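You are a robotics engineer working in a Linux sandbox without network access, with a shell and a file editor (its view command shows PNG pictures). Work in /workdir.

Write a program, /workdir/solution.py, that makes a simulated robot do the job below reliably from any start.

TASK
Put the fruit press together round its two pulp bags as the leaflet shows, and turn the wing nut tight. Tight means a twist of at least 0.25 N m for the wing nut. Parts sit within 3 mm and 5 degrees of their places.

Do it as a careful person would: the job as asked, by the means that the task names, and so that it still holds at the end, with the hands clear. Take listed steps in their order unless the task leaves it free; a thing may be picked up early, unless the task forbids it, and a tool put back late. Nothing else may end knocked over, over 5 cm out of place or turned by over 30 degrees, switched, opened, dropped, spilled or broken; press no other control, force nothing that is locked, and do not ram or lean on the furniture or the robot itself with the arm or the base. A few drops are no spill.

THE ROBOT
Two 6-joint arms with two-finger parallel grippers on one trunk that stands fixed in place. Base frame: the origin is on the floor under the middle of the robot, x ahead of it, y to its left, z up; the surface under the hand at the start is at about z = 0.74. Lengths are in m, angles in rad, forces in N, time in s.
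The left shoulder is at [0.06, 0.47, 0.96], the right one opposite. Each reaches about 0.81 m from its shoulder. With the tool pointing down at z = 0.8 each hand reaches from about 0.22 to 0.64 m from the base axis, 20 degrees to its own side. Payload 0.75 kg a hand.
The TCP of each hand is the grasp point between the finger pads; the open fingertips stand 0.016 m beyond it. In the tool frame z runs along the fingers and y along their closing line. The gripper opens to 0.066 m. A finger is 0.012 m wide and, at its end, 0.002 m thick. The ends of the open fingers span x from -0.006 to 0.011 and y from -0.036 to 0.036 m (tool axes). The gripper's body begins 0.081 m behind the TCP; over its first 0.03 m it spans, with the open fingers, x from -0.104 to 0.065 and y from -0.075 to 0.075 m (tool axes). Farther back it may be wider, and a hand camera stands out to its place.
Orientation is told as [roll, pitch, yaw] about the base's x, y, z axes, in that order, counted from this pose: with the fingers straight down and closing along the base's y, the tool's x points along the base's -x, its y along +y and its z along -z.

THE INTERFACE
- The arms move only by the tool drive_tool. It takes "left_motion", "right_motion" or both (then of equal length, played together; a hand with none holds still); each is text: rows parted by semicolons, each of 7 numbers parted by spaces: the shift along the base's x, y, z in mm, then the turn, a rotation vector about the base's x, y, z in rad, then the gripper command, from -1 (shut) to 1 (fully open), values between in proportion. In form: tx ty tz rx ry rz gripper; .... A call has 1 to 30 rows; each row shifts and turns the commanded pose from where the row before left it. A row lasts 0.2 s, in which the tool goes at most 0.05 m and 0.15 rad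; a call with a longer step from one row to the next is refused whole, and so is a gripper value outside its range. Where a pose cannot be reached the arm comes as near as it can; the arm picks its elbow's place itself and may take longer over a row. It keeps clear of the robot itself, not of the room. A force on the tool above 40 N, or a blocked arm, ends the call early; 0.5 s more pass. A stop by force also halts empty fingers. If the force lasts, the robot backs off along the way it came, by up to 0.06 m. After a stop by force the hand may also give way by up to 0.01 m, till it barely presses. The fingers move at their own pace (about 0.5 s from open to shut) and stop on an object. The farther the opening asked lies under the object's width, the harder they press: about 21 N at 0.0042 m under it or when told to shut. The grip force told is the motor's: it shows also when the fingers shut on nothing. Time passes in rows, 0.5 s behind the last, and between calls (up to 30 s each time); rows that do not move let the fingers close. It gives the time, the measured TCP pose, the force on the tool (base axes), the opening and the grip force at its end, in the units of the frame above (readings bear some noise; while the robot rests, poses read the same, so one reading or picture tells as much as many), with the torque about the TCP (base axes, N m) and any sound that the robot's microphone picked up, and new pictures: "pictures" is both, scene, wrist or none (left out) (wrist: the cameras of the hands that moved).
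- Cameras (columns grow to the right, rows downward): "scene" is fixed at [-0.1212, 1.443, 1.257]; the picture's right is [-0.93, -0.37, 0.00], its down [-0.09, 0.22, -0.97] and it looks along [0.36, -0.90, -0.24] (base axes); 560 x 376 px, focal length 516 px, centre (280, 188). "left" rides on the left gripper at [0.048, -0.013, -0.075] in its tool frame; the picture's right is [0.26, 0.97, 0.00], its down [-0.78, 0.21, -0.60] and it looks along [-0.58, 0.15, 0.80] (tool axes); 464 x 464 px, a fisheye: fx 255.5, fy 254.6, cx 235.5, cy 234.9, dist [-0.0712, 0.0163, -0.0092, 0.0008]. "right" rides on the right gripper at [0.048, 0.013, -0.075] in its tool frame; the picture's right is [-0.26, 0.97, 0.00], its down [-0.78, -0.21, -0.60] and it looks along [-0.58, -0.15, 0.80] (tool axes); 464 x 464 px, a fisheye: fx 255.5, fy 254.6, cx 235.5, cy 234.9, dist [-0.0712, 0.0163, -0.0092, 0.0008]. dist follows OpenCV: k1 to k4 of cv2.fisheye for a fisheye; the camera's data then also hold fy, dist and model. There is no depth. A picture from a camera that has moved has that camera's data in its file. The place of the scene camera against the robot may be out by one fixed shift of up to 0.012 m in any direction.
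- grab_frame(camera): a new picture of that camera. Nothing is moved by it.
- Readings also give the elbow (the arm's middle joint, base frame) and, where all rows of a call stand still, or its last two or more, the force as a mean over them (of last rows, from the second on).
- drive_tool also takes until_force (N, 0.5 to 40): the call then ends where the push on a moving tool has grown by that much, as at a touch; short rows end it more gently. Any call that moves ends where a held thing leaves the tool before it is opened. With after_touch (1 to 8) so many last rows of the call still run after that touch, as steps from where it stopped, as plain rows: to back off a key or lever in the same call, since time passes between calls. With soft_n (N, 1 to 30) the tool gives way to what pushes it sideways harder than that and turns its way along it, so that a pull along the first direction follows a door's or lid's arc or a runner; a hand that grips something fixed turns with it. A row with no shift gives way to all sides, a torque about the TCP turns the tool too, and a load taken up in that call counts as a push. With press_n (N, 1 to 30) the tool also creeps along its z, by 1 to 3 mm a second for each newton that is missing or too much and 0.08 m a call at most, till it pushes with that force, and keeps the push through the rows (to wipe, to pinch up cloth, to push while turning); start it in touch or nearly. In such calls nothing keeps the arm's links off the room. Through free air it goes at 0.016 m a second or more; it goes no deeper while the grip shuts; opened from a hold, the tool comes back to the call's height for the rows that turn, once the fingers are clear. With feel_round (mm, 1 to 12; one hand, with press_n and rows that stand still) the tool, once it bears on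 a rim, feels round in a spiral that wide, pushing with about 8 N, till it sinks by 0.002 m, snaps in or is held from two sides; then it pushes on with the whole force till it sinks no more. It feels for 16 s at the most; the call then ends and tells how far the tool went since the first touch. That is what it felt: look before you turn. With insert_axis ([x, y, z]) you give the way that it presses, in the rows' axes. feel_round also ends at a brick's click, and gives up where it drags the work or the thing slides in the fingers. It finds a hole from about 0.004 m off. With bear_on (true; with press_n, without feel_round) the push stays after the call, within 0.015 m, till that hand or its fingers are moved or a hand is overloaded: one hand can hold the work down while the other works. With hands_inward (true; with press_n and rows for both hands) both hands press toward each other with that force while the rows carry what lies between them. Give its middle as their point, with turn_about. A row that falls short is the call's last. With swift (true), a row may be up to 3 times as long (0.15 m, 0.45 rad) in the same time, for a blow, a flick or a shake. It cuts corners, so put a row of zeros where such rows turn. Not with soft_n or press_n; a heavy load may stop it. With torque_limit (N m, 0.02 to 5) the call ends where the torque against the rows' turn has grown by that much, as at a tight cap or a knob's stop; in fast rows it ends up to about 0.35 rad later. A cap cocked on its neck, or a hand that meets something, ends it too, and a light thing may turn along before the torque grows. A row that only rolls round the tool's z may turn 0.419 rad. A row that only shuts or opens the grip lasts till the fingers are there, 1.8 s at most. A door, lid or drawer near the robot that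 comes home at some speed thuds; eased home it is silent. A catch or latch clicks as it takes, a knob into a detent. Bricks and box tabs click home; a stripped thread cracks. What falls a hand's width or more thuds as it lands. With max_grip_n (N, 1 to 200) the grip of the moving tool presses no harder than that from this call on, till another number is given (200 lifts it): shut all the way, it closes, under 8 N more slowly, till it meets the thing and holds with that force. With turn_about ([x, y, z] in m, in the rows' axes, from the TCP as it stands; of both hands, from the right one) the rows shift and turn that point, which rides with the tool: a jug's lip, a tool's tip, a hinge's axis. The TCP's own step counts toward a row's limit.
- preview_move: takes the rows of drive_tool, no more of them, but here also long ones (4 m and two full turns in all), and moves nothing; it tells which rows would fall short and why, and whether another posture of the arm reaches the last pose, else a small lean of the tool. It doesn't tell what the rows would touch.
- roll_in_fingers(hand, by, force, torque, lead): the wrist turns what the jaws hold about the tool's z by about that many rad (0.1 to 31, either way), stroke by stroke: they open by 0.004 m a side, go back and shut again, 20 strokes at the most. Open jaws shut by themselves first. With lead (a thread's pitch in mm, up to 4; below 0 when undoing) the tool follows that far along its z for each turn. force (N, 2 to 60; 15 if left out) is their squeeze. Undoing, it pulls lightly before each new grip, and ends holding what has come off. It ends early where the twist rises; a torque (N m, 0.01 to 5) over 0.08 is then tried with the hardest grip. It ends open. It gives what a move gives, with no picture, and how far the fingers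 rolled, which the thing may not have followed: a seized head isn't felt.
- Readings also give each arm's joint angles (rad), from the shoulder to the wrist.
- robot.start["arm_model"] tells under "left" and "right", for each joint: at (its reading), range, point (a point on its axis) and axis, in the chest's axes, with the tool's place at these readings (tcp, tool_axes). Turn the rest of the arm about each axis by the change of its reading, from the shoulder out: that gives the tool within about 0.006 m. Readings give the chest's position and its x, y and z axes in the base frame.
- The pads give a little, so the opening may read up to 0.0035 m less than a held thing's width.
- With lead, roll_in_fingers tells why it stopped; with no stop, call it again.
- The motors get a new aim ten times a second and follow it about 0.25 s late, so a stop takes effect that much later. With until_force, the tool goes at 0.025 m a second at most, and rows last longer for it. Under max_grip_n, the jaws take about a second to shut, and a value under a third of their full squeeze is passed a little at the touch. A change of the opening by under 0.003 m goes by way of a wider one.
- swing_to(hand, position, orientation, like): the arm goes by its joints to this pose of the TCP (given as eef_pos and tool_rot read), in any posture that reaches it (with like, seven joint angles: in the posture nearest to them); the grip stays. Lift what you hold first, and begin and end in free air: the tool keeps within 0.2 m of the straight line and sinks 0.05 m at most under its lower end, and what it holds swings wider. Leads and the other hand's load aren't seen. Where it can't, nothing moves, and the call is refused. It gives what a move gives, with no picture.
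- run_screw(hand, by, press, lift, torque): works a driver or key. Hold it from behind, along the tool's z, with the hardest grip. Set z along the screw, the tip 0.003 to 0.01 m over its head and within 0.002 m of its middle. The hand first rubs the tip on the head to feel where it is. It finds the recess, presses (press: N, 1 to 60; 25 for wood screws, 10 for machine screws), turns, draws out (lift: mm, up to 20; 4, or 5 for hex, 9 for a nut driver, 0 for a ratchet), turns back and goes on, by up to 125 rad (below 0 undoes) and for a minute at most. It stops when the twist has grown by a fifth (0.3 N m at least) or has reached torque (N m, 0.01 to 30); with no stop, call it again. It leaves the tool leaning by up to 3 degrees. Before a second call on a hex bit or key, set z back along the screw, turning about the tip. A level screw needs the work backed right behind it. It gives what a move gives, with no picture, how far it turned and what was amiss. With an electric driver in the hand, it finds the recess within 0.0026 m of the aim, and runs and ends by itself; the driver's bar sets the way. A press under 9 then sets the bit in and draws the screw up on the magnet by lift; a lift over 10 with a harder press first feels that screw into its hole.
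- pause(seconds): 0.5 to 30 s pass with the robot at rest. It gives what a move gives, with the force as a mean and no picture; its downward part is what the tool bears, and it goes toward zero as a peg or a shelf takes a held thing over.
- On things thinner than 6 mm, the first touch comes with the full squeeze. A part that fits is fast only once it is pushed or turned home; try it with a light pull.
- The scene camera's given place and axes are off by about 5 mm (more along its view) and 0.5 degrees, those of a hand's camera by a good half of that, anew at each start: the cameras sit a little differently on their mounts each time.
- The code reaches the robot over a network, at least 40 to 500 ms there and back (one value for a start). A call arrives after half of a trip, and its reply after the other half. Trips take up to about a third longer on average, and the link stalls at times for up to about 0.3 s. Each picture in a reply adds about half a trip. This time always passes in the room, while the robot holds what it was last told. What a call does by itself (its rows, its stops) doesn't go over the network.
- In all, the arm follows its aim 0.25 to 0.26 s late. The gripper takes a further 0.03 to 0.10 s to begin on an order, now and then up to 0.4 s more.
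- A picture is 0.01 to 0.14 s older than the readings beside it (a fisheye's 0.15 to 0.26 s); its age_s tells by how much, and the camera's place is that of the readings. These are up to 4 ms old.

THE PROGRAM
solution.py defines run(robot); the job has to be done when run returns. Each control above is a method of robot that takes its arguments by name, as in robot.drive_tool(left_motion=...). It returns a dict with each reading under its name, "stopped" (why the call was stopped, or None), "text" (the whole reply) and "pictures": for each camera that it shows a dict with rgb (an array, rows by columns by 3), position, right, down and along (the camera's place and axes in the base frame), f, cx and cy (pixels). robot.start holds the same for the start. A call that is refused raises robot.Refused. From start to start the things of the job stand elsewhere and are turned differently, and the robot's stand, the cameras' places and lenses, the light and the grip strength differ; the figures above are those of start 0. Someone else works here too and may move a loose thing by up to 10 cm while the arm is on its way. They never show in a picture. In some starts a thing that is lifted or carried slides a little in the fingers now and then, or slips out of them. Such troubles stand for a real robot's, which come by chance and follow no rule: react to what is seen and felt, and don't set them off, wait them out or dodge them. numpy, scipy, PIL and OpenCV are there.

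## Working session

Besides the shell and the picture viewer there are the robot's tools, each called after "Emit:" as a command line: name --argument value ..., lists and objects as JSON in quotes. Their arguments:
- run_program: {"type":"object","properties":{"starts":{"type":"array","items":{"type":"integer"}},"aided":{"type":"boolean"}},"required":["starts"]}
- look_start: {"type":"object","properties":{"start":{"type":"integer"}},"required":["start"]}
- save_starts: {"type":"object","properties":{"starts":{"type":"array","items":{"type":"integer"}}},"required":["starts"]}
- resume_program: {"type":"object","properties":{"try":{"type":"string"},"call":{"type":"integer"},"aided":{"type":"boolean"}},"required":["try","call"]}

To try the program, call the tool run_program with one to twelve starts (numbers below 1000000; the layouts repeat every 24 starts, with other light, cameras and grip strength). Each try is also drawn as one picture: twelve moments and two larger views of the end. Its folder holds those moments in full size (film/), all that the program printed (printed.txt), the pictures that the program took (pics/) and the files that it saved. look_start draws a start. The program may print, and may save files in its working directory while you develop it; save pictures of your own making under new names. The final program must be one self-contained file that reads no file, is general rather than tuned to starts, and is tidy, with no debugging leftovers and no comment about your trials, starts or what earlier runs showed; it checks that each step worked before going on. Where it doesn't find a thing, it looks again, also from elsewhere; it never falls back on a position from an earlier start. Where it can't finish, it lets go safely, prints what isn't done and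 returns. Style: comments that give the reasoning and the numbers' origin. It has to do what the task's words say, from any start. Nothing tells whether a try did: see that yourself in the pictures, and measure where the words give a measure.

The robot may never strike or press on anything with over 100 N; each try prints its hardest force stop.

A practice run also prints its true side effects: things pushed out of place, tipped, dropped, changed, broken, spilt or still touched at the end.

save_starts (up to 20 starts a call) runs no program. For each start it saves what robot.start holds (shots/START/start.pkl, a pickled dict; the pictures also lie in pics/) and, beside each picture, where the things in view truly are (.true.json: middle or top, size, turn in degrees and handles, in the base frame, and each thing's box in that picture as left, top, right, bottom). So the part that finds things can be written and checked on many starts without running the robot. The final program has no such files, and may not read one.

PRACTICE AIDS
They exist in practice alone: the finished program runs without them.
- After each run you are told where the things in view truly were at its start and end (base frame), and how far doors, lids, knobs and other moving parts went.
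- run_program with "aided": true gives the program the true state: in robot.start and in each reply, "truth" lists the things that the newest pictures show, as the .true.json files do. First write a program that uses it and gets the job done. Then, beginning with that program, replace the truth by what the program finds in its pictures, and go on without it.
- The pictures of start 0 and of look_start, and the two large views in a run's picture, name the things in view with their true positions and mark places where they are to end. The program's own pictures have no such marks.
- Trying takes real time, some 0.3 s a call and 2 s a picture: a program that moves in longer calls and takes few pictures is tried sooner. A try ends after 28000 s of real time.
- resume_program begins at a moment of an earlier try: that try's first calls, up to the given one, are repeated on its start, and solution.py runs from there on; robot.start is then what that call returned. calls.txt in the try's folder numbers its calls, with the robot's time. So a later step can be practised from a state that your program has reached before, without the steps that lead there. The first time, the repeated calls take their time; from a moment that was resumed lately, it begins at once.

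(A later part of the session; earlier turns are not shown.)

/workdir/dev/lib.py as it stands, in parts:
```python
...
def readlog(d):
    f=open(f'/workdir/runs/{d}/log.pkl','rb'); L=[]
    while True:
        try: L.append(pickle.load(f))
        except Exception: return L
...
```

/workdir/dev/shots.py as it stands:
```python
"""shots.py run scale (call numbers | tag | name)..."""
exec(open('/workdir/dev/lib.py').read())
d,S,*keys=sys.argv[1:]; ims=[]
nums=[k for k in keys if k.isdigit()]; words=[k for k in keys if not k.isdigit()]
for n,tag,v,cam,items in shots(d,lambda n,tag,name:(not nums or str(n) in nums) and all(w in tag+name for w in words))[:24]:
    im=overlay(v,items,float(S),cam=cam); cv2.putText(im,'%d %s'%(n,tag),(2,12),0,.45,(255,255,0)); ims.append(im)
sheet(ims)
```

Emit:
run_program --starts '[2,14,17,20]' --aided true

```text
start 2: the program ran to its end; ended at 490 s after 231 calls; force stops 0; side effects: none; picture: runs/017_start2/film.png
truly, at the start (base frame, m): press pan middle [0.45, 0.02, 0.84], turned -90.0 degrees; drain screen middle [0.277, -0.183, 0.761], turned -133.0 degrees; pulp bag middle [0.623, 0.427, 0.78], turned 0.0 degrees; pulp bag middle [0.365, 0.196, 0.79], turned 84.0 degrees; stave middle [0.54, 0.418, 0.805], turned -90.0 degrees; stave middle [0.54, 0.346, 0.805], turned -90.0 degrees; stave middle [0.54, 0.274, 0.805], turned -90.0 degrees; stave middle [0.54, 0.202, 0.805], turned -90.0 degrees; stave middle [0.475, 0.418, 0.805], turned -90.0 degrees; stave middle [0.475, 0.346, 0.805], turned -90.0 degrees; stave middle [0.475, 0.274, 0.805], turned -90.0 degrees; stave middle [0.475, 0.202, 0.805], turned -90.0 degrees; basket hoop middle [0.48, -0.225, 0.77], turned -90.0 degrees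; pressing plate middle [0.337, -0.416, 0.774], turned 10.0 degrees; thrust washer middle [0.393, 0.544, 0.743], turned -178.0 degrees; wing nut middle [0.455, 0.484, 0.758], turned -8.0 degrees
truly, at the end (base frame, m): press pan middle [0.333, 0.06, 0.84], turned -87.0 degrees; drain screen middle [0.348, 0.06, 0.796], turned -172.0 degrees; pulp bag middle [0.374, 0.062, 0.828], turned -86.0 degrees; pulp bag middle [0.261, 0.154, 0.79], turned -151.0 degrees; stave middle [0.538, 0.419, 0.805], turned -90.0 degrees; stave middle [0.538, 0.347, 0.805], turned -90.0 degrees; stave middle [0.538, 0.275, 0.805], turned -90.0 degrees; stave middle [0.538, 0.203, 0.805], turned -90.0 degrees; stave middle [0.473, 0.419, 0.805], turned -90.0 degrees; stave middle [0.473, 0.347, 0.805], turned -90.0 degrees; stave middle [0.473, 0.275, 0.805], turned -90.0 degrees; stave middle [0.473, 0.203, 0.805], turned -90.0 degrees; basket hoop middle [0.48, -0.225, 0.77], turned -90.0 degrees; pressing plate middle [0.337, -0.416, 0.774], turned 10.0 degrees; thrust washer middle [0.393, 0.544, 0.743], turned -178.0 degrees; wing nut middle [0.455, 0.484, 0.758], turned -8.0 degrees
FAILED 231 Trouble('the pulp bag is not where it was')

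start 14: the program ran to its end; ended at 615 s after 279 calls; force stops 0; side effects: none; picture: runs/017_start14/film.png
truly, at the start (base frame, m): press pan middle [0.543, 0.03, 0.84], turned -90.0 degrees; drain screen middle [0.407, -0.236, 0.761], turned 86.0 degrees; pulp bag middle [0.497, 0.481, 0.786], turned -76.0 degrees; pulp bag middle [0.471, 0.24, 0.79], turned 150.0 degrees; stave middle [0.632, 0.423, 0.805], turned -87.0 degrees; stave middle [0.635, 0.351, 0.805], turned -87.0 degrees; stave middle [0.638, 0.279, 0.805], turned -87.0 degrees; stave middle [0.642, 0.207, 0.805], turned -87.0 degrees; stave middle [0.567, 0.42, 0.805], turned -87.0 degrees; stave middle [0.57, 0.348, 0.805], turned -87.0 degrees; stave middle [0.574, 0.276, 0.805], turned -87.0 degrees; stave middle [0.577, 0.204, 0.805], turned -87.0 degrees; basket hoop middle [0.6, -0.307, 0.77], turned 59.0 degrees; pressing plate middle [0.371, -0.414, 0.774], turned 40.0 degrees; thrust washer middle [0.337, 0.101, 0.743], turned -52.0 degrees; wing nut middle [0.328, 0.348, 0.762], turned 78.0 degrees
truly, at the end (base frame, m): press pan middle [0.349, 0.072, 0.84], turned -76.0 degrees; drain screen middle [0.364, 0.075, 0.796], turned 159.0 degrees; pulp bag middle [0.497, 0.482, 0.786], turned -76.0 degrees; pulp bag middle [0.456, 0.314, 0.79], turned 128.0 degrees; stave middle [0.632, 0.423, 0.805], turned -88.0 degrees; stave middle [0.635, 0.351, 0.805], turned -88.0 degrees; stave middle [0.637, 0.279, 0.805], turned -88.0 degrees; stave middle [0.64, 0.207, 0.805], turned -88.0 degrees; stave middle [0.567, 0.421, 0.805], turned -88.0 degrees; stave middle [0.57, 0.349, 0.805], turned -88.0 degrees; stave middle [0.572, 0.277, 0.805],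 turned -88.0 degrees; stave middle [0.575, 0.205, 0.805], turned -88.0 degrees; basket hoop middle [0.6, -0.307, 0.77], turned 59.0 degrees; pressing plate middle [0.371, -0.414, 0.774], turned 40.0 degrees; thrust washer middle [0.506, 0.37, 0.753], turned 0.0 degrees; wing nut middle [0.328, 0.348, 0.763], turned 79.0 degrees
FAILED 279 Trouble('the pulp bag is not where it was')

start 17: the program ran to its end; ended at 596 s after 266 calls; force stops 0; side effects: pr stave3 is still touched; picture: runs/017_start17/film.png
truly, at the start (base frame, m): press pan middle [0.505, -0.022, 0.84], turned -87.0 degrees; drain screen middle [0.374, -0.286, 0.761], turned 73.0 degrees; pulp bag middle [0.467, 0.441, 0.78], turned 175.0 degrees; pulp bag middle [0.391, 0.26, 0.79], turned 91.0 degrees; stave middle [0.59, 0.368, 0.805], turned -90.0 degrees; stave middle [0.59, 0.296, 0.805], turned -90.0 degrees; stave middle [0.59, 0.224, 0.805], turned -90.0 degrees; stave middle [0.59, 0.152, 0.805], turned -90.0 degrees; stave middle [0.525, 0.368, 0.805], turned -90.0 degrees; stave middle [0.525, 0.296, 0.805], turned -90.0 degrees; stave middle [0.525, 0.224, 0.805], turned -90.0 degrees; stave middle [0.525, 0.152, 0.805], turned -90.0 degrees; basket hoop middle [0.579, -0.378, 0.77], turned -41.0 degrees; pressing plate middle [0.336, -0.438, 0.775], turned 153.0 degrees; thrust washer middle [0.404, 0.363, 0.753], turned -147.0 degrees; wing nut middle [0.301, 0.093, 0.758], turned 34.0 degrees
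truly, at the end (base frame, m): press pan middle [0.343, -0.07, 0.84], turned -97.0 degrees; drain screen middle [0.36, -0.072, 0.796], turned 126.0 degrees; pulp bag middle [0.333, -0.069, 0.828], turned 83.0 degrees; pulp bag middle [0.415, -0.049, 0.831], turned -99.0 degrees; stave middle [0.59, 0.368, 0.805], turned -90.0 degrees; stave middle [0.59, 0.296, 0.805], turned -90.0 degrees; stave middle [0.59, 0.224, 0.805], turned -90.0 degrees; stave middle [0.377, -0.125, 0.862], turned -138.0 degrees; stave middle [0.525, 0.368, 0.805], turned -90.0 degrees; stave middle [0.525, 0.296, 0.805], turned -90.0 degrees; stave middle [0.525, 0.224, 0.805], turned -90.0 degrees; stave middle [0.525, 0.152, 0.805], turned -90.0 degrees; basket hoop middle [0.579, -0.378, 0.77], turned -41.0 degrees; pressing plate middle [0.336, -0.438, 0.775], turned 153.0 degrees; thrust washer middle [0.404, 0.363, 0.753], turned -147.0 degrees; wing nut middle [0.301, 0.093, 0.758], turned 34.0 degrees
FAILED 266 Trouble('the right arm stopped (stopped in row 1 (right hand): it sank and bears again, or is held from two sides; the commanded pose is now the measured one)')

start 20: the program ran to its end; ended at 443 s after 204 calls; force stops 0; side effects: pr bag1 is still touched; picture: runs/017_start20/film.png
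truly, at the start (base frame, m): press pan middle [0.49, -0.036, 0.84], turned -86.0 degrees; drain screen middle [0.348, -0.28, 0.761], turned -137.0 degrees; pulp bag middle [0.434, 0.34, 0.79], turned -92.0 degrees; pulp bag middle [0.429, 0.196, 0.79], turned -92.0 degrees; stave middle [0.588, 0.37, 0.805], turned -92.0 degrees; stave middle [0.585, 0.298, 0.805], turned -92.0 degrees; stave middle [0.582, 0.226, 0.805], turned -92.0 degrees; stave middle [0.58, 0.154, 0.805], turned -92.0 degrees; stave middle [0.523, 0.373, 0.805], turned -92.0 degrees; stave middle [0.52, 0.301, 0.805], turned -92.0 degrees; stave middle [0.517, 0.229, 0.805], turned -92.0 degrees; stave middle [0.515, 0.157, 0.805], turned -92.0 degrees; basket hoop middle [0.608, -0.39, 0.77], turned -162.0 degrees; pressing plate middle [0.376, -0.464, 0.775], turned -113.0 degrees; thrust washer middle [0.309, 0.228, 0.753], turned -33.0 degrees; wing nut middle [0.33, 0.399, 0.768], turned 36.0 degrees
truly, at the end (base frame, m): press pan middle [0.337, -0.076, 0.84], turned -98.0 degrees; drain screen middle [0.352, -0.077, 0.796], turned -143.0 degrees; pulp bag middle [0.434, 0.34, 0.79], turned -92.0 degrees; pulp bag middle [0.38, -0.085, 0.828], turned -99.0 degrees; stave middle [0.588, 0.37, 0.805], turned -92.0 degrees; stave middle [0.585, 0.298, 0.805], turned -92.0 degrees; stave middle [0.582, 0.226, 0.805], turned -92.0 degrees; stave middle [0.58, 0.154, 0.805], turned -92.0 degrees; stave middle [0.523, 0.373, 0.805], turned -92.0 degrees; stave middle [0.52, 0.301, 0.805], turned -92.0 degrees; stave middle [0.517, 0.229, 0.805], turned -92.0 degrees; stave middle [0.515, 0.157, 0.805], turned -92.0 degrees; basket hoop middle [0.608, -0.39, 0.77], turned -162.0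 degrees; pressing plate middle [0.376, -0.464, 0.775], turned -113.0 degrees; thrust washer middle [0.309, 0.228, 0.753], turned -33.0 degrees; wing nut middle [0.33, 0.399, 0.768], turned 36.0 degrees
FAILED 204 Trouble('the left arm stopped (stopped in row 1 (left hand): it sank and bears again, or is held from two sides; the commanded pose is now the measured one)')
```

```bash
cd /workdir && cat > dev/n.sh <<'E'
#!/bin/bash
# n.sh run from to [extra grep -v]
awk -v a=${2:-0} -v b=${3:-99999} '$1+0>=a && $1+0<=b && $2!="miss" && $2!="pan"' runs/$1/notes.txt | grep -v '^ ' | cut -c1-170
E
chmod +x dev/n.sh; dev/n.sh 017_start17 87; echo; dev/n.sh 017_start2 130
```

```text
91 rim 0.005 [-1.1 -0.3 0.3 -5.6 0.9 -8.1]
91 pull 0.005 [-171.1 -30.3 0.3 -5.6 0.9 -8.1] (-4.6 -5.7 0.9)
92 pull 0.004 [-32.3 7.7 -4.1 -20.1 34.6 31.7] (17.8 7.1 -5.2)
93 pull 0.004 [-15.2 5.4 -5.0 -22.6 39.8 63.0] (20.7 4.9 -3.9)
94 pulled 0.004 [-6.6 2.8 -5.4 -16.3 36.7 80.2] (19.6 -3.6 3.0)
102 target [0.000 0.000 0.000] -0.162 0.619 0.498 0.045
102 checkpoint drain screen t 257.9
102 next drain screen [0.969] [0.969] 0
105 pick drain screen right 9 0.55 0.794 114 [-1.7 2.7 -1.6 -1.2 17.5 6.5]
105    true pick [0.6 0.9 2.7] yaw -3 tilt 0 0.9
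108 down [-1.0 -1.4 -0.3 2.1 -3.9 -1.3]
109 down [-1.1 -2.2 -0.0 -1.6 -3.9 -3.7]
110 shut 0.0218 0.022 [-1.4 -2.1 0.2 -1.8 -1.8 2.2]
112 held 0 1.8 1.8 0.4 0.809 79 [0.0 0.3 -0.1 0.8 1.4 -0.8]
112    true held [-0.1 1.2 2.7] yaw -2 tilt 0 1.0
112 put drain screen right True 0.667 0.012
115 held 0 1.8 1.8 0.345 0.8 79 [0.2 0.1 -0.3 -0.3 -7.2 0.1]
115    true held [-0.4 1.6 -0.4] yaw -3 tilt 0 0.2
118 down 0.149 [-0.6 -0.7 -3.6 -2.2 -1.6 -0.5] (1.2 1.3 2.5)
120 felt [1.3 -0.3 -92.0 25.1 -24.3 -2.3]
121 down 0.07 [1.9 -0.5 3.4 34.5 -29.5 -5.8] (2.3 2.1 2.1)
122 down 0.045 [2.1 -0.6 -0.9 31.8 -27.7 -12.5] (3.1 2.1 2.9)
123 down 0.02 [2.4 -0.7 0.2 36.7 -30.8 -10.5] (1.2 0.8 2.1)
124 down 0.012 [2.4 -0.9 -0.6 35.0 -31.6 -14.4] (2.3 1.5 2.6)
128 check 0.639 0.946 76 [-1.3 -0.4 -0.5 -5.4 -8.0 -0.1]
128    true check [0.8 1.2 1.4] yaw -1 tilt 0 0.1
128 checkpoint pulp bag t 314.1
128 next pulp bag [1.1 0.6] [2.3 1.7] 0
132 pick pulp bag left 0 0.459 0.649 110 [0.2 -0.1 0.7 -12.1 -7.1 -0.9]
132    true pick [5.2 -0.4 0.2] yaw 0 tilt 0 0.7
135 down [1.6 1.8 0.1 3.5 5.5 4.2]
136 down [1.7 1.3 0.3 2.9 6.6 3.6]
137 shut 0.0455 0.047 [2.3 1.0 0.8 4.4 6.3 -2.8]
139 held 0 1.5 1.6 0.351 0.497 98 [-1.0 -0.5 -0.7 -7.9 8.6 -13.1]
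139    true held [4.0 0.5 -0.6] yaw 0 tilt 2 0.9
139 put pulp bag left True 0.0368 0
143 held 0 1.6 1.7 0.45 0.646 93 [1.1 0.4 -1.1 -13.5 -0.8 -6.2]
143    true held [1.3 0.6 0.8] yaw 0 tilt 1 0.8
145 down 0.013 [0.1 3.4 -5.2 9.4 1.4 -3.0] (1.0 -0.7 7.3)
147 felt [-3.9 6.3 -19.4 41.8 14.1 23.7]
149 put pulp bag left True 0.0014 0
152 held 0 1.6 1.6 0.402 0.581 89 [2.7 0.2 -0.2 -5.9 39.9 -6.1]
152    true held [1.4 1.1 1.7] yaw -1 tilt 4 3.2
158 down 0.013 [0.1 1.1 -4.4 8.1 5.4 1.7] (1.0 -1.4 0)
160 felt [-1.1 -1.0 -18.7 44.9 21.6 16.7]
162 put pulp bag left True 0.00154 0
165 held 0 1.7 1.7 0.455 0.656 90 [1.9 0.1 -0.9 -5.3 22.5 -7.3]
165    true held [1.1 0.3 0.5] yaw -1 tilt 3 2.2
168 down 0.013 [0.2 0.7 -2.8 0.6 6.3 3.0] (-0.8 2.2 -1.8)
169 down 0.006 [-0.7 -0.1 -0.5 -1.8 5.7 -2.3] (1.0 -2.8 1.1)
170 down -0.0015 [-0.8 0.6 -1.3 0.1 5.5 -4.9] (0.2 -0.2 2.7)
174 check 0.333 0.657 94 [2.2 4.0 1.1 16.2 -6.7 54.3]
174    true check [0.6 -1.9 -0.4] yaw -4 tilt 0 1.2
174 checkpoint pulp bag t 417.4
174 next pulp bag [1.7] [1.7] 0
174 relay pulp bag 1.7 1.7
177 pick pulp bag left 48 0.478 0.642 107 [-0.2 0.0 0.3 10.8 6.0 -12.4]
177    true pick [3.9 0.7 1.3] yaw 0 tilt 0 0.9
180 down [-1.1 -0.1 -0.5 2.2 1.8 2.4]
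181 down [-0.8 -0.4 0.9 1.7 2.3 1.7]
182 shut 0.047 0.047 [-0.8 -0.5 1.1 1.7 2.3 1.7]
184 held 0 1.6 1.6 0.44 0.608 95 [-0.4 1.7 -0.1 -8.9 -2.3 -6.4]
184    true held [4.1 0.6 0.3] yaw 0 tilt 1 1.7
184 put pulp bag left True 1.3 0.024
188 held 0 1.6 1.6 0.387 0.581 86 [0.1 0.5 -0.4 -4.7 7.2 -8.4]
188    true held [-1.9 -0.5 0.6] yaw -1 tilt 2 1.3
195 check 0.15 0.431 77 [0.4 -4.1 -3.0 -70.3 -38.9 -8.0]
195    true check [19.1 1.2 6.3] yaw -2 tilt 47 4.6
195 checkpoint stave t 457.1
195 next stave [0.0 0.1 3.2 3.7 0.4 0.1 0.0 0.0] [0.0 0.1 inf inf 1.5 0.1 0.0 0.0] 3
195 relay stave 3.7 0.361
198 pick stave left 6 0.492 0.768 76 [-1.5 0.4 -0.1 -1.4 6.5 2.5]
198    true pick [1.5 -2.0 1.3] yaw 0 tilt 0 0.3
204 down [-1.2 1.2 -3.7 -11.6 9.4 1.4]
205 down [-0.7 0.7 -0.2 -11.6 7.5 -0.9]
206 shut 0.0077 0.009 [-0.5 0.9 0.6 -9.5 5.6 -0.2]
208 held 0 1.9 1.9 0.339 0.897 62 [0.5 0.3 -0.5 -3.6 17.8 0.2]
208    true held [1.4 -1.4 1.1] yaw -1 tilt 0 1.1
208 put stave left True 0.0223 0
212 held 0 1.8 1.9 0.265 0.851 62 [0.3 -0.2 -0.3 4.4 -0.2 6.1]
212    true held [-0.8 1.5 1.5] yaw 0 tilt 1 0.4
218 down 0.0155 [0.2 -0.3 -2.0 -1.6 5.2 1.0] (0.7 -2.6 2.9)
219 down 0.0085 [0.2 -0.4 0.1 -1.7 5.2 0.2] (0.4 -2.3 2.8)
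220 down -0.0015 [-0.1 0.1 -2.3 0.3 6.0 -2.9] (0.6 -1.0 5.6)
224 check 0.501 0.859 63 [0.0 1.2 0.9 3.8 -1.8 -17.1]
224    true check [0.1 -0.0 1.8] yaw 0 tilt 0 0.4
230 pick stave right 3 0.528 0.879 63 [0.4 1.6 0.5 13.6 1.3 0.1]
230    true pick [-0.4 0.1 2.3] yaw -1 tilt 0 1.0
233 down [-1.1 -0.3 -0.9 -2.6 -2.1 7.8]
234 down [-1.0 -1.0 0.5 -3.6 -0.8 2.7]
235 shut 0.0079 0.009 [-1.0 -0.8 0.7 -1.6 -1.0 2.8]
237 held 0 1.8 1.8 0.428 0.775 53 [0.7 0.7 0.0 -4.0 6.5 4.2]
237    true held [-0.3 1.1 2.1] yaw -1 tilt 0 0.8
237 put stave right True 0.0146 0
241 held 12 1.4 1.8 0.251 0.793 54 [14.0 -6.0 0.4 59.9 144.4 -10.4]
241    true held [-2.4 2.0 9.9] yaw -1 tilt 7 6.7
241 put stave right True 0.00834 0
243 held 0 1.8 1.8 0.279 0.792 55 [5.0 -0.9 -1.4 10.9 40.8 0.3]
243    true held [-2.4 0.6 10.7] yaw -1 tilt 3 1.3
249 down 0.0155 [11.3 -1.6 1.2 7.7 -20.6 -5.9] (0.2 -1.1 2.2)
250 down 0.0085 [10.3 -2.9 -1.5 4.8 -20.4 -5.4] (0.2 1.6 3.8)
251 down -0.0015 [5.9 -7.7 -8.9 -13.7 -4.2 -4.5] (0.8 0.5 11.5)
253 felt [-3.7 -8.7 -4.7 -49.2 3.8 10.6]
255 put stave right True 0.00241 0
258 held 0 1.3 1.4 0.195 0.455 56 [4.3 -1.1 -1.8 4.7 32.9 -4.1]
258    true held [-10.2 -2.5 16.5] yaw 2 tilt 21 1.8
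262 down 0.0155 [1.3 1.8 -0.6 2.6 -3.0 2.9] (0.1 0.1 3.4)
263 down 0.0085 [1.6 1.0 -2.1 0.8 -3.1 3.6] (0.6 0.6 5.5)
264 down -0.0015 [-5.2 -5.6 -10.7 -23.0 18.7 0.8] (1.4 1.0 11.8)
266 Traceback (most recent call last):

133 stock ((p bag 0.483) (g nut 0.581) (stave 0.461) (stave 0.498) (stave 0.51) (stave 0.431) (stave 0.32) (stave 0.304) (stave 0.316)) ()
133 checkpoint found t 283.1
133 target [-0.120 0.035 0.000] 0.144 0.51 0.599 0.035
137 pick pulp bag left 36 0.534 0.794 100 [1.5 1.1 0.7 -7.0 -5.2 15.5]
137    true pick [-6.6 -0.7 0.4] yaw 0 tilt 0 0.7
140 down [-0.3 1.6 -0.1 2.9 4.0 3.3]
141 down [0.2 1.4 0.2 3.0 3.9 3.4]
142 shut 0.0393 0.039 [-0.8 0.9 0.3 1.9 3.0 0.4]
144 held 0 1.8 1.8 0.484 0.762 92 [-0.4 -1.2 -2.1 -7.2 -3.2 8.5]
144    true held [-6.0 -1.1 -1.0] yaw 0 tilt 1 0.6
144 put pulp bag left False 0.0135 0
146 held 0 1.6 1.7 0.354 0.595 81 [-0.8 -0.5 1.2 7.4 6.2 8.9]
146    true held [-6.2 0.5 -0.2] yaw 0 tilt 0 0.6
148 down -0.0015 [-0.1 -0.2 -1.9 -0.2 -0.6 3.4] (0 1.6 9.9)
151 target [-0.120 0.035 0.000] 0.0839 0.51 0.599 0.035
151 drag left 0
157 rim 0.0048 [-1.2 -0.5 0.8 2.9 2.1 -11.3]
157 pull 0.0048 [-121.2 34.5 0.8 2.9 2.1 -11.3] (1.1 -3.9 4.5)
158 pull 0.0039 [-35.7 -8.9 -1.2 22.5 39.5 -47.9] (20.3 -8.9 -7.8)
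159 pull 0.0041 [-9.3 -4.6 -1.6 16.0 36.5 -87.7] (19.7 -2.8 -6.3)
160 pulled 0.0044 [-2.2 -2.1 -1.9 3.8 34.9 -94.7] (15.8 9.9 0.2)
168 target [0.000 0.000 0.000] -0.161 0.506 0.607 0.03
168 checkpoint drain screen t 376.6
168 next drain screen [1.1] [1.1] 0
172 pick drain screen right 9 0.56 0.835 113 [0.7 0.1 1.3 -2.5 3.4 -1.3]
172    true pick [-5.0 1.5 0.6] yaw 6 tilt 0 0.1
175 down [-1.0 -1.8 -0.7 -1.9 0.9 -1.9]
176 down [-0.9 -1.4 -0.1 -3.9 0.8 -2.3]
177 shut 0.0219 0.022 [-0.9 -1.4 -0.1 -2.7 -0.3 -3.5]
179 held 0 1.9 1.9 0.475 0.921 79 [-0.1 0.1 -0.9 0.3 10.2 -0.2]
179    true held [-5.0 2.4 -0.8] yaw 5 tilt 0 0.7
179 put drain screen right True 0.746 0.012
182 held 0 1.9 1.9 0.476 0.923 79 [0.2 0.1 -0.1 0.4 2.9 -0.2]
182    true held [-8.2 3.2 -0.8] yaw 6 tilt 0 0.8
187 down 0.149 [-2.0 -1.5 -7.5 -9.6 -1.6 3.1] (3.2 2.8 7.5)
189 felt [0.4 2.5 -97.3 32.3 12.0 4.2]
190 down 0.07 [0.6 2.7 4.8 36.0 8.9 10.8] (0.8 1.8 2.3)
191 down 0.045 [0.8 2.5 1.0 38.6 8.3 7.1] (-0.3 -0.8 2.0)
192 down 0.02 [0.7 2.6 -0.5 39.1 8.8 8.7] (0.7 1.4 1.3)
193 down 0.012 [0.9 2.4 0.3 39.6 7.5 6.1] (0.2 1.1 2.6)
197 check 0.552 0.971 70 [-0.1 -1.5 -0.4 3.5 5.6 1.1]
197    true check [-8.1 1.5 -0.4] yaw 5 tilt 0 0.3
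197 checkpoint pulp bag t 437.9
197 next pulp bag [0.463 0.820] [1.7 2.0] 1
202 pick pulp bag left 48 0.411 0.638 107 [-2.4 0.6 0.6 7.1 -1.3 7.2]
202    true pick [-7.5 -1.0 0.0] yaw 0 tilt 0 1.2
209 down [0.1 -0.8 -1.9 5.6 5.1 -4.1]
210 down [0.6 -0.3 -0.1 7.5 5.0 -1.4]
211 shut 0.046 0.047 [0.8 0.3 0.2 4.9 5.1 -2.2]
213 held 0 1.7 1.7 0.478 0.723 83 [0.3 1.0 -1.0 4.3 -8.4 6.8]
213    true held [-7.0 -1.0 -0.5] yaw 0 tilt 1 0.8
213 put pulp bag left True 0.0265 0
216 held 0 1.7 1.7 0.358 0.651 84 [0.3 -0.4 -0.6 7.2 3.6 3.1]
216    true held [-8.4 -1.2 -0.8] yaw 1 tilt 2 0.9
222 down 0.013 [0.9 0.0 -0.9 2.8 -9.4 -4.2] (1.1 -0.1 0.7)
223 down 0.006 [0.5 0.3 -0.4 2.6 -9.2 -4.1] (0.8 -0.8 -0.2)
224 down -0.0015 [-0.1 0.5 -2.3 6.2 -7.0 -4.7] (-0.4 0.1 3.0)
228 check 0.268 0.671 85 [-1.7 7.0 3.7 49.0 -5.5 -39.1]
228    true check [-7.3 -4.0 -4.4] yaw 3 tilt 0 3.1
228 checkpoint pulp bag t 484.6
228 next pulp bag [1.7] [1.7] 0
228 relay pulp bag 1.7 1.7
231 pick pulp bag left 0 0 0.0243 110 [0.226 0.085 -0.001 0.048 -0.006 -0.849]
231    true pick [-99.9 -218.2 0.0] yaw 98 tilt 12 0
231 Traceback (most recent call last):
```

```bash
cd /workdir && cat > dev/tr.py <<'E'
"""tr.py run name [from to]: how the true places of the named things changed"""
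exec(open('/workdir/dev/lib.py').read())
d,name,*r=sys.argv[1:]; a,b=map(int,r) if r else (0,9999); L=readlog(d); w=open(f'/workdir/runs/{d}/notes.txt').read().split(); first=int(w[0]) if w[1]=='resumed' else 0
seen=[]
for i,(n,kw,rep) in enumerate(L,first):
    for t in rep.get('truth') or []:
        if name in t['name']:
            k=np.r_[np.array(t['centre'])*1e3,t['yaw']/2,t['tilt']/1.5]
            if all(norm(k-s)>2.5 for s in seen):
                seen.append(k)
                if a<=i<=b: print(i,n[:5],t['name'][-6:],t['centre'],t['yaw'],t['tilt'])
E
python dev/tr.py 017_start2 bag; python dev/tr.py 017_start14 bag; dev/n.sh 017_start14 135 | grep -v down;  dev/n.sh 017_start20 160
```

```text
0 start lp bag [0.623, 0.427, 0.78] 0.0 0
0 start lp bag [0.365, 0.196, 0.79] 84.0 0
143 drive lp bag [0.364, 0.197, 0.832] 84.0 1
145 drive lp bag [0.355, 0.373, 0.807] 110.0 0
147 drive lp bag [0.354, 0.373, 0.799] 111.0 0
148 drive lp bag [0.354, 0.373, 0.79] 111.0 1
150 drive lp bag [0.361, 0.375, 0.79] 111.0 0
151 drive lp bag [0.36, 0.376, 0.835] 111.0 0
152 drive lp bag [0.354, 0.115, 0.784] -118.0 7
153 grab_ lp bag [0.358, 0.114, 0.784] -118.0 10
158 drive lp bag [0.29, 0.151, 0.79] -138.0 12
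159 drive lp bag [0.269, 0.155, 0.79] -149.0 13
160 drive lp bag [0.262, 0.154, 0.79] -151.0 12
212 drive lp bag [0.619, 0.428, 0.817] 0.0 1
214 drive lp bag [0.622, 0.429, 1.076] 0.0 24
215 drive lp bag [0.373, 0.061, 0.86] -87.0 2
217 drive lp bag [0.374, 0.06, 0.852] -87.0 1
219 drive lp bag [0.376, 0.062, 0.852] -87.0 1
222 drive lp bag [0.374, 0.062, 0.842] -86.0 1
223 drive lp bag [0.375, 0.062, 0.834] -86.0 1
224 drive lp bag [0.375, 0.061, 0.829] -86.0 1
0 start lp bag [0.497, 0.481, 0.786] -76.0 9
0 start lp bag [0.471, 0.24, 0.79] 150.0 0
200 drive lp bag [0.461, 0.329, 0.79] 158.0 0
216 drive lp bag [0.456, 0.312, 0.79] 130.0 0
144 stock ((p bag 0.581) ( hoop 0.56) (stave 0.512) (stave 0.498) (stave 0.401) (stave 0.367) (stave 0.317) (stave 0.353) (stave 0.352) (p bag 0.436) (asher 0.469)) (stav
199 stock ((p bag 0.508) ( hoop 0.6) (stave 0.442) (stave 0.484) (stave 0.352) (stave 0.37) (stave 0.311) (stave 0.292) (stave 0.329) (stave 0.262) (p bag 0.456) (asher 0
199 checkpoint found t 456.4
199 target [-0.190 0.025 0.000] 0.557 0.519 0.613 0.025
202 pick thrust washer left 1 0.533 0.826 69 [0.4 -0.6 0.3 -10.5 -4.8 0.4]
202    true pick [-2.8 -2.6 2.3] yaw -3 tilt 0 0.3
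209 shut 0.0398 0.042 [-1.7 1.5 -1.6 2.7 5.7 -6.9]
211 held 0 1.7 1.8 0.179 0.73 57 [1.0 0.4 -2.7 1.5 10.7 0.3]
211    true held [-2.7 -3.6 -0.4] yaw -2 tilt 0 1.3
211 put thrust washer left False 0.0149 0
215 held 0 1.8 1.8 0.205 0.772 57 [1.0 0.6 -2.8 -1.1 -14.4 0.5]
215    true held [-1.2 -5.0 1.1] yaw -3 tilt 2 2.4
224 target [-0.190 0.025 0.000] 0.497 0.519 0.613 0.025
224 drag left 0.175
232 rim 0.0035 [-0.2 -1.1 0.2 -0.1 4.3 -1.0]
232 pull 0.0035 [-190.2 23.9 0.2 -0.1 4.3 -1.0] (-6.5 7.3 2.5)
233 pull 0.003 [-37.1 -13.3 -4.2 12.2 34.4 -47.8] (19.4 -8.7 -7.0)
234 pull 0.003 [-15.3 -7.4 -4.7 5.0 27.9 -102.1] (19.5 3.2 -1.2)
235 pulled 0.0042 [5.8 3.1 -4.8 -0.2 24.5 -88.7] (13.7 11.1 4.7)
243 target [0.000 0.000 0.000] 0.839 0.498 0.629 0.015
243 checkpoint drain screen t 551.4
243 next drain screen [0.970] [0.970] 0
247 pick drain screen right 9 0.54 0.736 114 [-2.2 1.0 0.5 5.0 11.4 -0.5]
247    true pick [-1.6 -1.5 0.7] yaw -7 tilt 0 0.3
255 shut 0.0221 0.022 [-0.8 0.6 0.2 -3.3 -3.0 -3.5]
257 held 0 1.8 1.8 0.416 0.803 80 [0.3 0.0 -0.6 -0.1 5.4 0.1]
257    true held [-1.9 -2.1 0.2] yaw -7 tilt 0 0.2
257 put drain screen right True 0.69 0.012
260 held 0 1.8 1.8 0.464 0.83 81 [0.4 0.0 -0.2 -3.9 15.9 2.8]
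260    true held [-3.3 -1.1 -1.3] yaw -7 tilt 0 1.1
275 check 0.41 0.681 66 [-1.7 -0.2 1.4 -58.4 -24.5 -0.6]
275    true check [-2.2 -4.0 -0.9] yaw -6 tilt 0 3.6
275 checkpoint pulp bag t 602.0
275 next pulp bag [0.723 0.463] [1.9 1.7] 0
279 pick pulp bag left 0 0 0.135 111 [2.2 1.0 -0.0 -1.9 0.2 -16.5]
279    true pick [-18.2 68.9 2.0] yaw -20 tilt 0 0.4
279 Traceback (most recent call last):
162 down [-1.9 -1.0 -1.9 -1.8 1.4 4.4]
163 down [-2.9 -1.4 0.1 -3.3 4.8 4.5]
164 shut 0.0218 0.022 [-2.7 -1.4 0.0 -6.7 2.3 1.7]
166 held 0 1.9 1.9 0.465 0.898 80 [-0.2 -0.1 -0.4 1.0 -20.2 -0.6]
166    true held [-5.8 2.0 1.0] yaw 0 tilt 0 0.5
166 put drain screen right True 0.706 0.012
169 held 0 1.9 1.9 0.417 0.92 80 [0.1 0.0 0.0 -2.3 11.1 1.5]
169    true held [-6.1 1.7 0.5] yaw 0 tilt 1 1.1
172 down 0.149 [-1.2 0.5 -0.6 6.7 1.6 6.6] (0.1 -0.4 1.6)
173 down 0.142 [-1.5 0.6 0.3 10.0 0.5 5.1] (0.5 -0.4 2.5)
174 down 0.12 [-2.0 1.0 0.7 11.3 3.0 5.1] (0.1 0 1.9)
175 down 0.095 [-1.8 1.2 -0.3 10.7 3.2 6.1] (0 1.1 2.5)
176 down 0.07 [-1.4 1.0 -0.8 10.1 4.7 4.7] (1.1 0.4 2.3)
177 down 0.045 [-0.5 1.1 1.6 8.4 3.3 2.6] (3.5 0.7 1.3)
178 down 0.02 [-0.6 0.7 -0.4 7.7 2.0 4.2] (0.5 0.7 1.6)
179 down 0.012 [-0.2 0.9 -1.0 6.1 1.1 2.6] (0.1 0.5 1.2)
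183 check 0.565 0.972 74 [0.3 -0.0 -0.3 4.3 5.6 0.6]
183    true check [-6.1 1.5 1.5] yaw 0 tilt 0 0.4
183 checkpoint pulp bag t 397.4
183 next pulp bag [0.463 0.623] [1.7 1.8] 1
187 pick pulp bag left 51 0.383 0.733 107 [1.7 2.0 0.9 -0.1 -16.4 1.3]
187    true pick [-6.8 -3.4 0.9] yaw 0 tilt 0 0.8
191 down [-1.1 0.7 0.6 1.9 -0.4 -0.7]
192 down [-0.3 0.5 -0.3 2.1 -0.7 0.1]
193 shut 0.0466 0.047 [-0.1 0.5 -0.1 2.1 -2.4 1.2]
195 held 0 1.7 1.8 0.453 0.751 95 [-0.4 0.8 -0.4 8.2 -9.2 11.7]
195    true held [-6.5 -3.4 0.6] yaw 0 tilt 1 0.5
195 put pulp bag left True 0.045 0
199 held 0 1.7 1.7 0.415 0.71 84 [0.3 -0.2 -0.3 3.5 5.5 0.8]
199    true held [-6.5 -2.8 -0.7] yaw 0 tilt 2 1.4
202 down 0.013 [-1.1 0.8 -3.7 4.4 0.0 0.1] (-1.6 2.7 -1.3)
204 Traceback (most recent call last):
```

```bash
cd /workdir && cat > dev/t.py <<'E'
exec(open('/workdir/dev/lib.py').read())
for d in ('017_start2','017_start17','017_start20'):
    L=readlog(d)
    for i,(n,kw,r) in enumerate(L):
        if 'feel_round' in kw:
            s='left' if 'left_motion' in kw else 'right'
            print(d,i,'dt %.1f'%(r['t']-L[i-1][2]['t']),(np.array(r[s+'_eef_pos'])-L[i-1][2][s+'_eef_pos'])*1e3,r[s+'_force'],'|',r['stopped'],'|',[l for l in r['text'].split('\n') if not l.startswith(('left_','right_','chest','t:')) and 'allow' not in l])
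E
python dev/t.py | cut -c1-420; python dev/tr.py 017_start17 bag 139 200
```

```text
017_start2 189 dt 13.1 [ -2.3  -1.5 -60.6] [-5.9, -8.2, 0.8] | None | ['the right tool went since the first touch: [-0.0038, -0.0039, -0.0592]']
017_start17 120 dt 12.4 [ -1.    1.  -65.5] [-2.1, -6.1, -0.5] | None | ['the right tool went since the first touch: [-0.0027, -0.0033, -0.0645]']
017_start17 147 dt 18.5 [ 3.4 -2.3 -0.9] [1.2, -3.9, 6.6] | None | ['the left tool went since the first touch: [0.001, 0.0017, 0.0002]']
017_start17 160 dt 17.0 [ 1.   2.9 -1.2] [-8.4, 11.9, 6.1] | None | ['the left tool went since the first touch: [-0.0028, 0.0076, -0.0006]']
017_start17 253 dt 18.6 [11.6 -0.4 -5.4] [1.1, 6.3, 6.6] | None | ['the right tool went since the first touch: [0.0072, -0.0035, -0.0028]']
017_start17 266 dt 15.9 [-3.9  7.6 -6.9] [2.1, 1.1, 1.7] | stopped in row 1 (right hand): it sank and bears again, or is held from two sides; the commanded pose is now the measured one | ['the right tool went since the first touch: [-0.008, 0.0033, -0.0061]', 'stopped in row 1 (right hand): it sank and bears again, or is held from two sides; the commanded pose is now the measured one']
017_start20 204 dt 11.2 [  3.1  -2.6 -19.2] [3.9, -3.8, 0.4] | stopped in row 1 (left hand): it sank and bears again, or is held from two sides; the commanded pose is now the measured one | ['the left tool went since the first touch: [0.0003, -0.0003, -0.0161]', 'stopped in row 1 (left hand): it sank and bears again, or is held from two sides; the commanded pose is now the measured one']
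140 drive lp bag [0.464, 0.44, 0.911] 176.0 2
141 drive lp bag [0.287, -0.024, 0.919] 84.0 1
142 drive lp bag [0.332, -0.066, 0.859] 84.0 1
144 drive lp bag [0.333, -0.069, 0.854] 84.0 1
145 drive lp bag [0.333, -0.071, 0.847] 83.0 1
146 drive lp bag [0.333, -0.068, 0.848] 83.0 1
147 drive lp bag [0.337, -0.071, 0.847] 82.0 2
149 drive lp bag [0.337, -0.065, 0.853] 82.0 3
151 drive lp bag [0.334, -0.064, 0.859] 83.0 4
154 drive lp bag [0.332, -0.067, 0.851] 83.0 2
156 drive lp bag [0.335, -0.07, 0.852] 83.0 1
159 drive lp bag [0.332, -0.065, 0.847] 83.0 2
162 drive lp bag [0.333, -0.06, 0.853] 82.0 1
168 drive lp bag [0.333, -0.069, 0.845] 83.0 1
169 drive lp bag [0.333, -0.068, 0.835] 83.0 1
170 drive lp bag [0.334, -0.069, 0.828] 83.0 1
183 drive lp bag [0.388, 0.26, 0.831] 91.0 1
185 drive lp bag [0.439, 0.038, 0.885] -46.0 18
186 drive lp bag [0.429, -0.029, 0.916] -97.0 2
187 drive lp bag [0.384, -0.074, 0.858] -97.0 2
189 drive lp bag [0.384, -0.074, 0.849] -97.0 2
191 drive lp bag [0.384, -0.075, 0.852] -98.0 2
193 drive lp bag [0.388, -0.074, 0.845] -97.0 6
194 drive lp bag [0.404, -0.075, 0.832] -98.0 47
```

```bash
cd /workdir && python dev/shots.py 017_start17 2 128 143 174 188 208 212 224 230
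```

```text
(no output)
```

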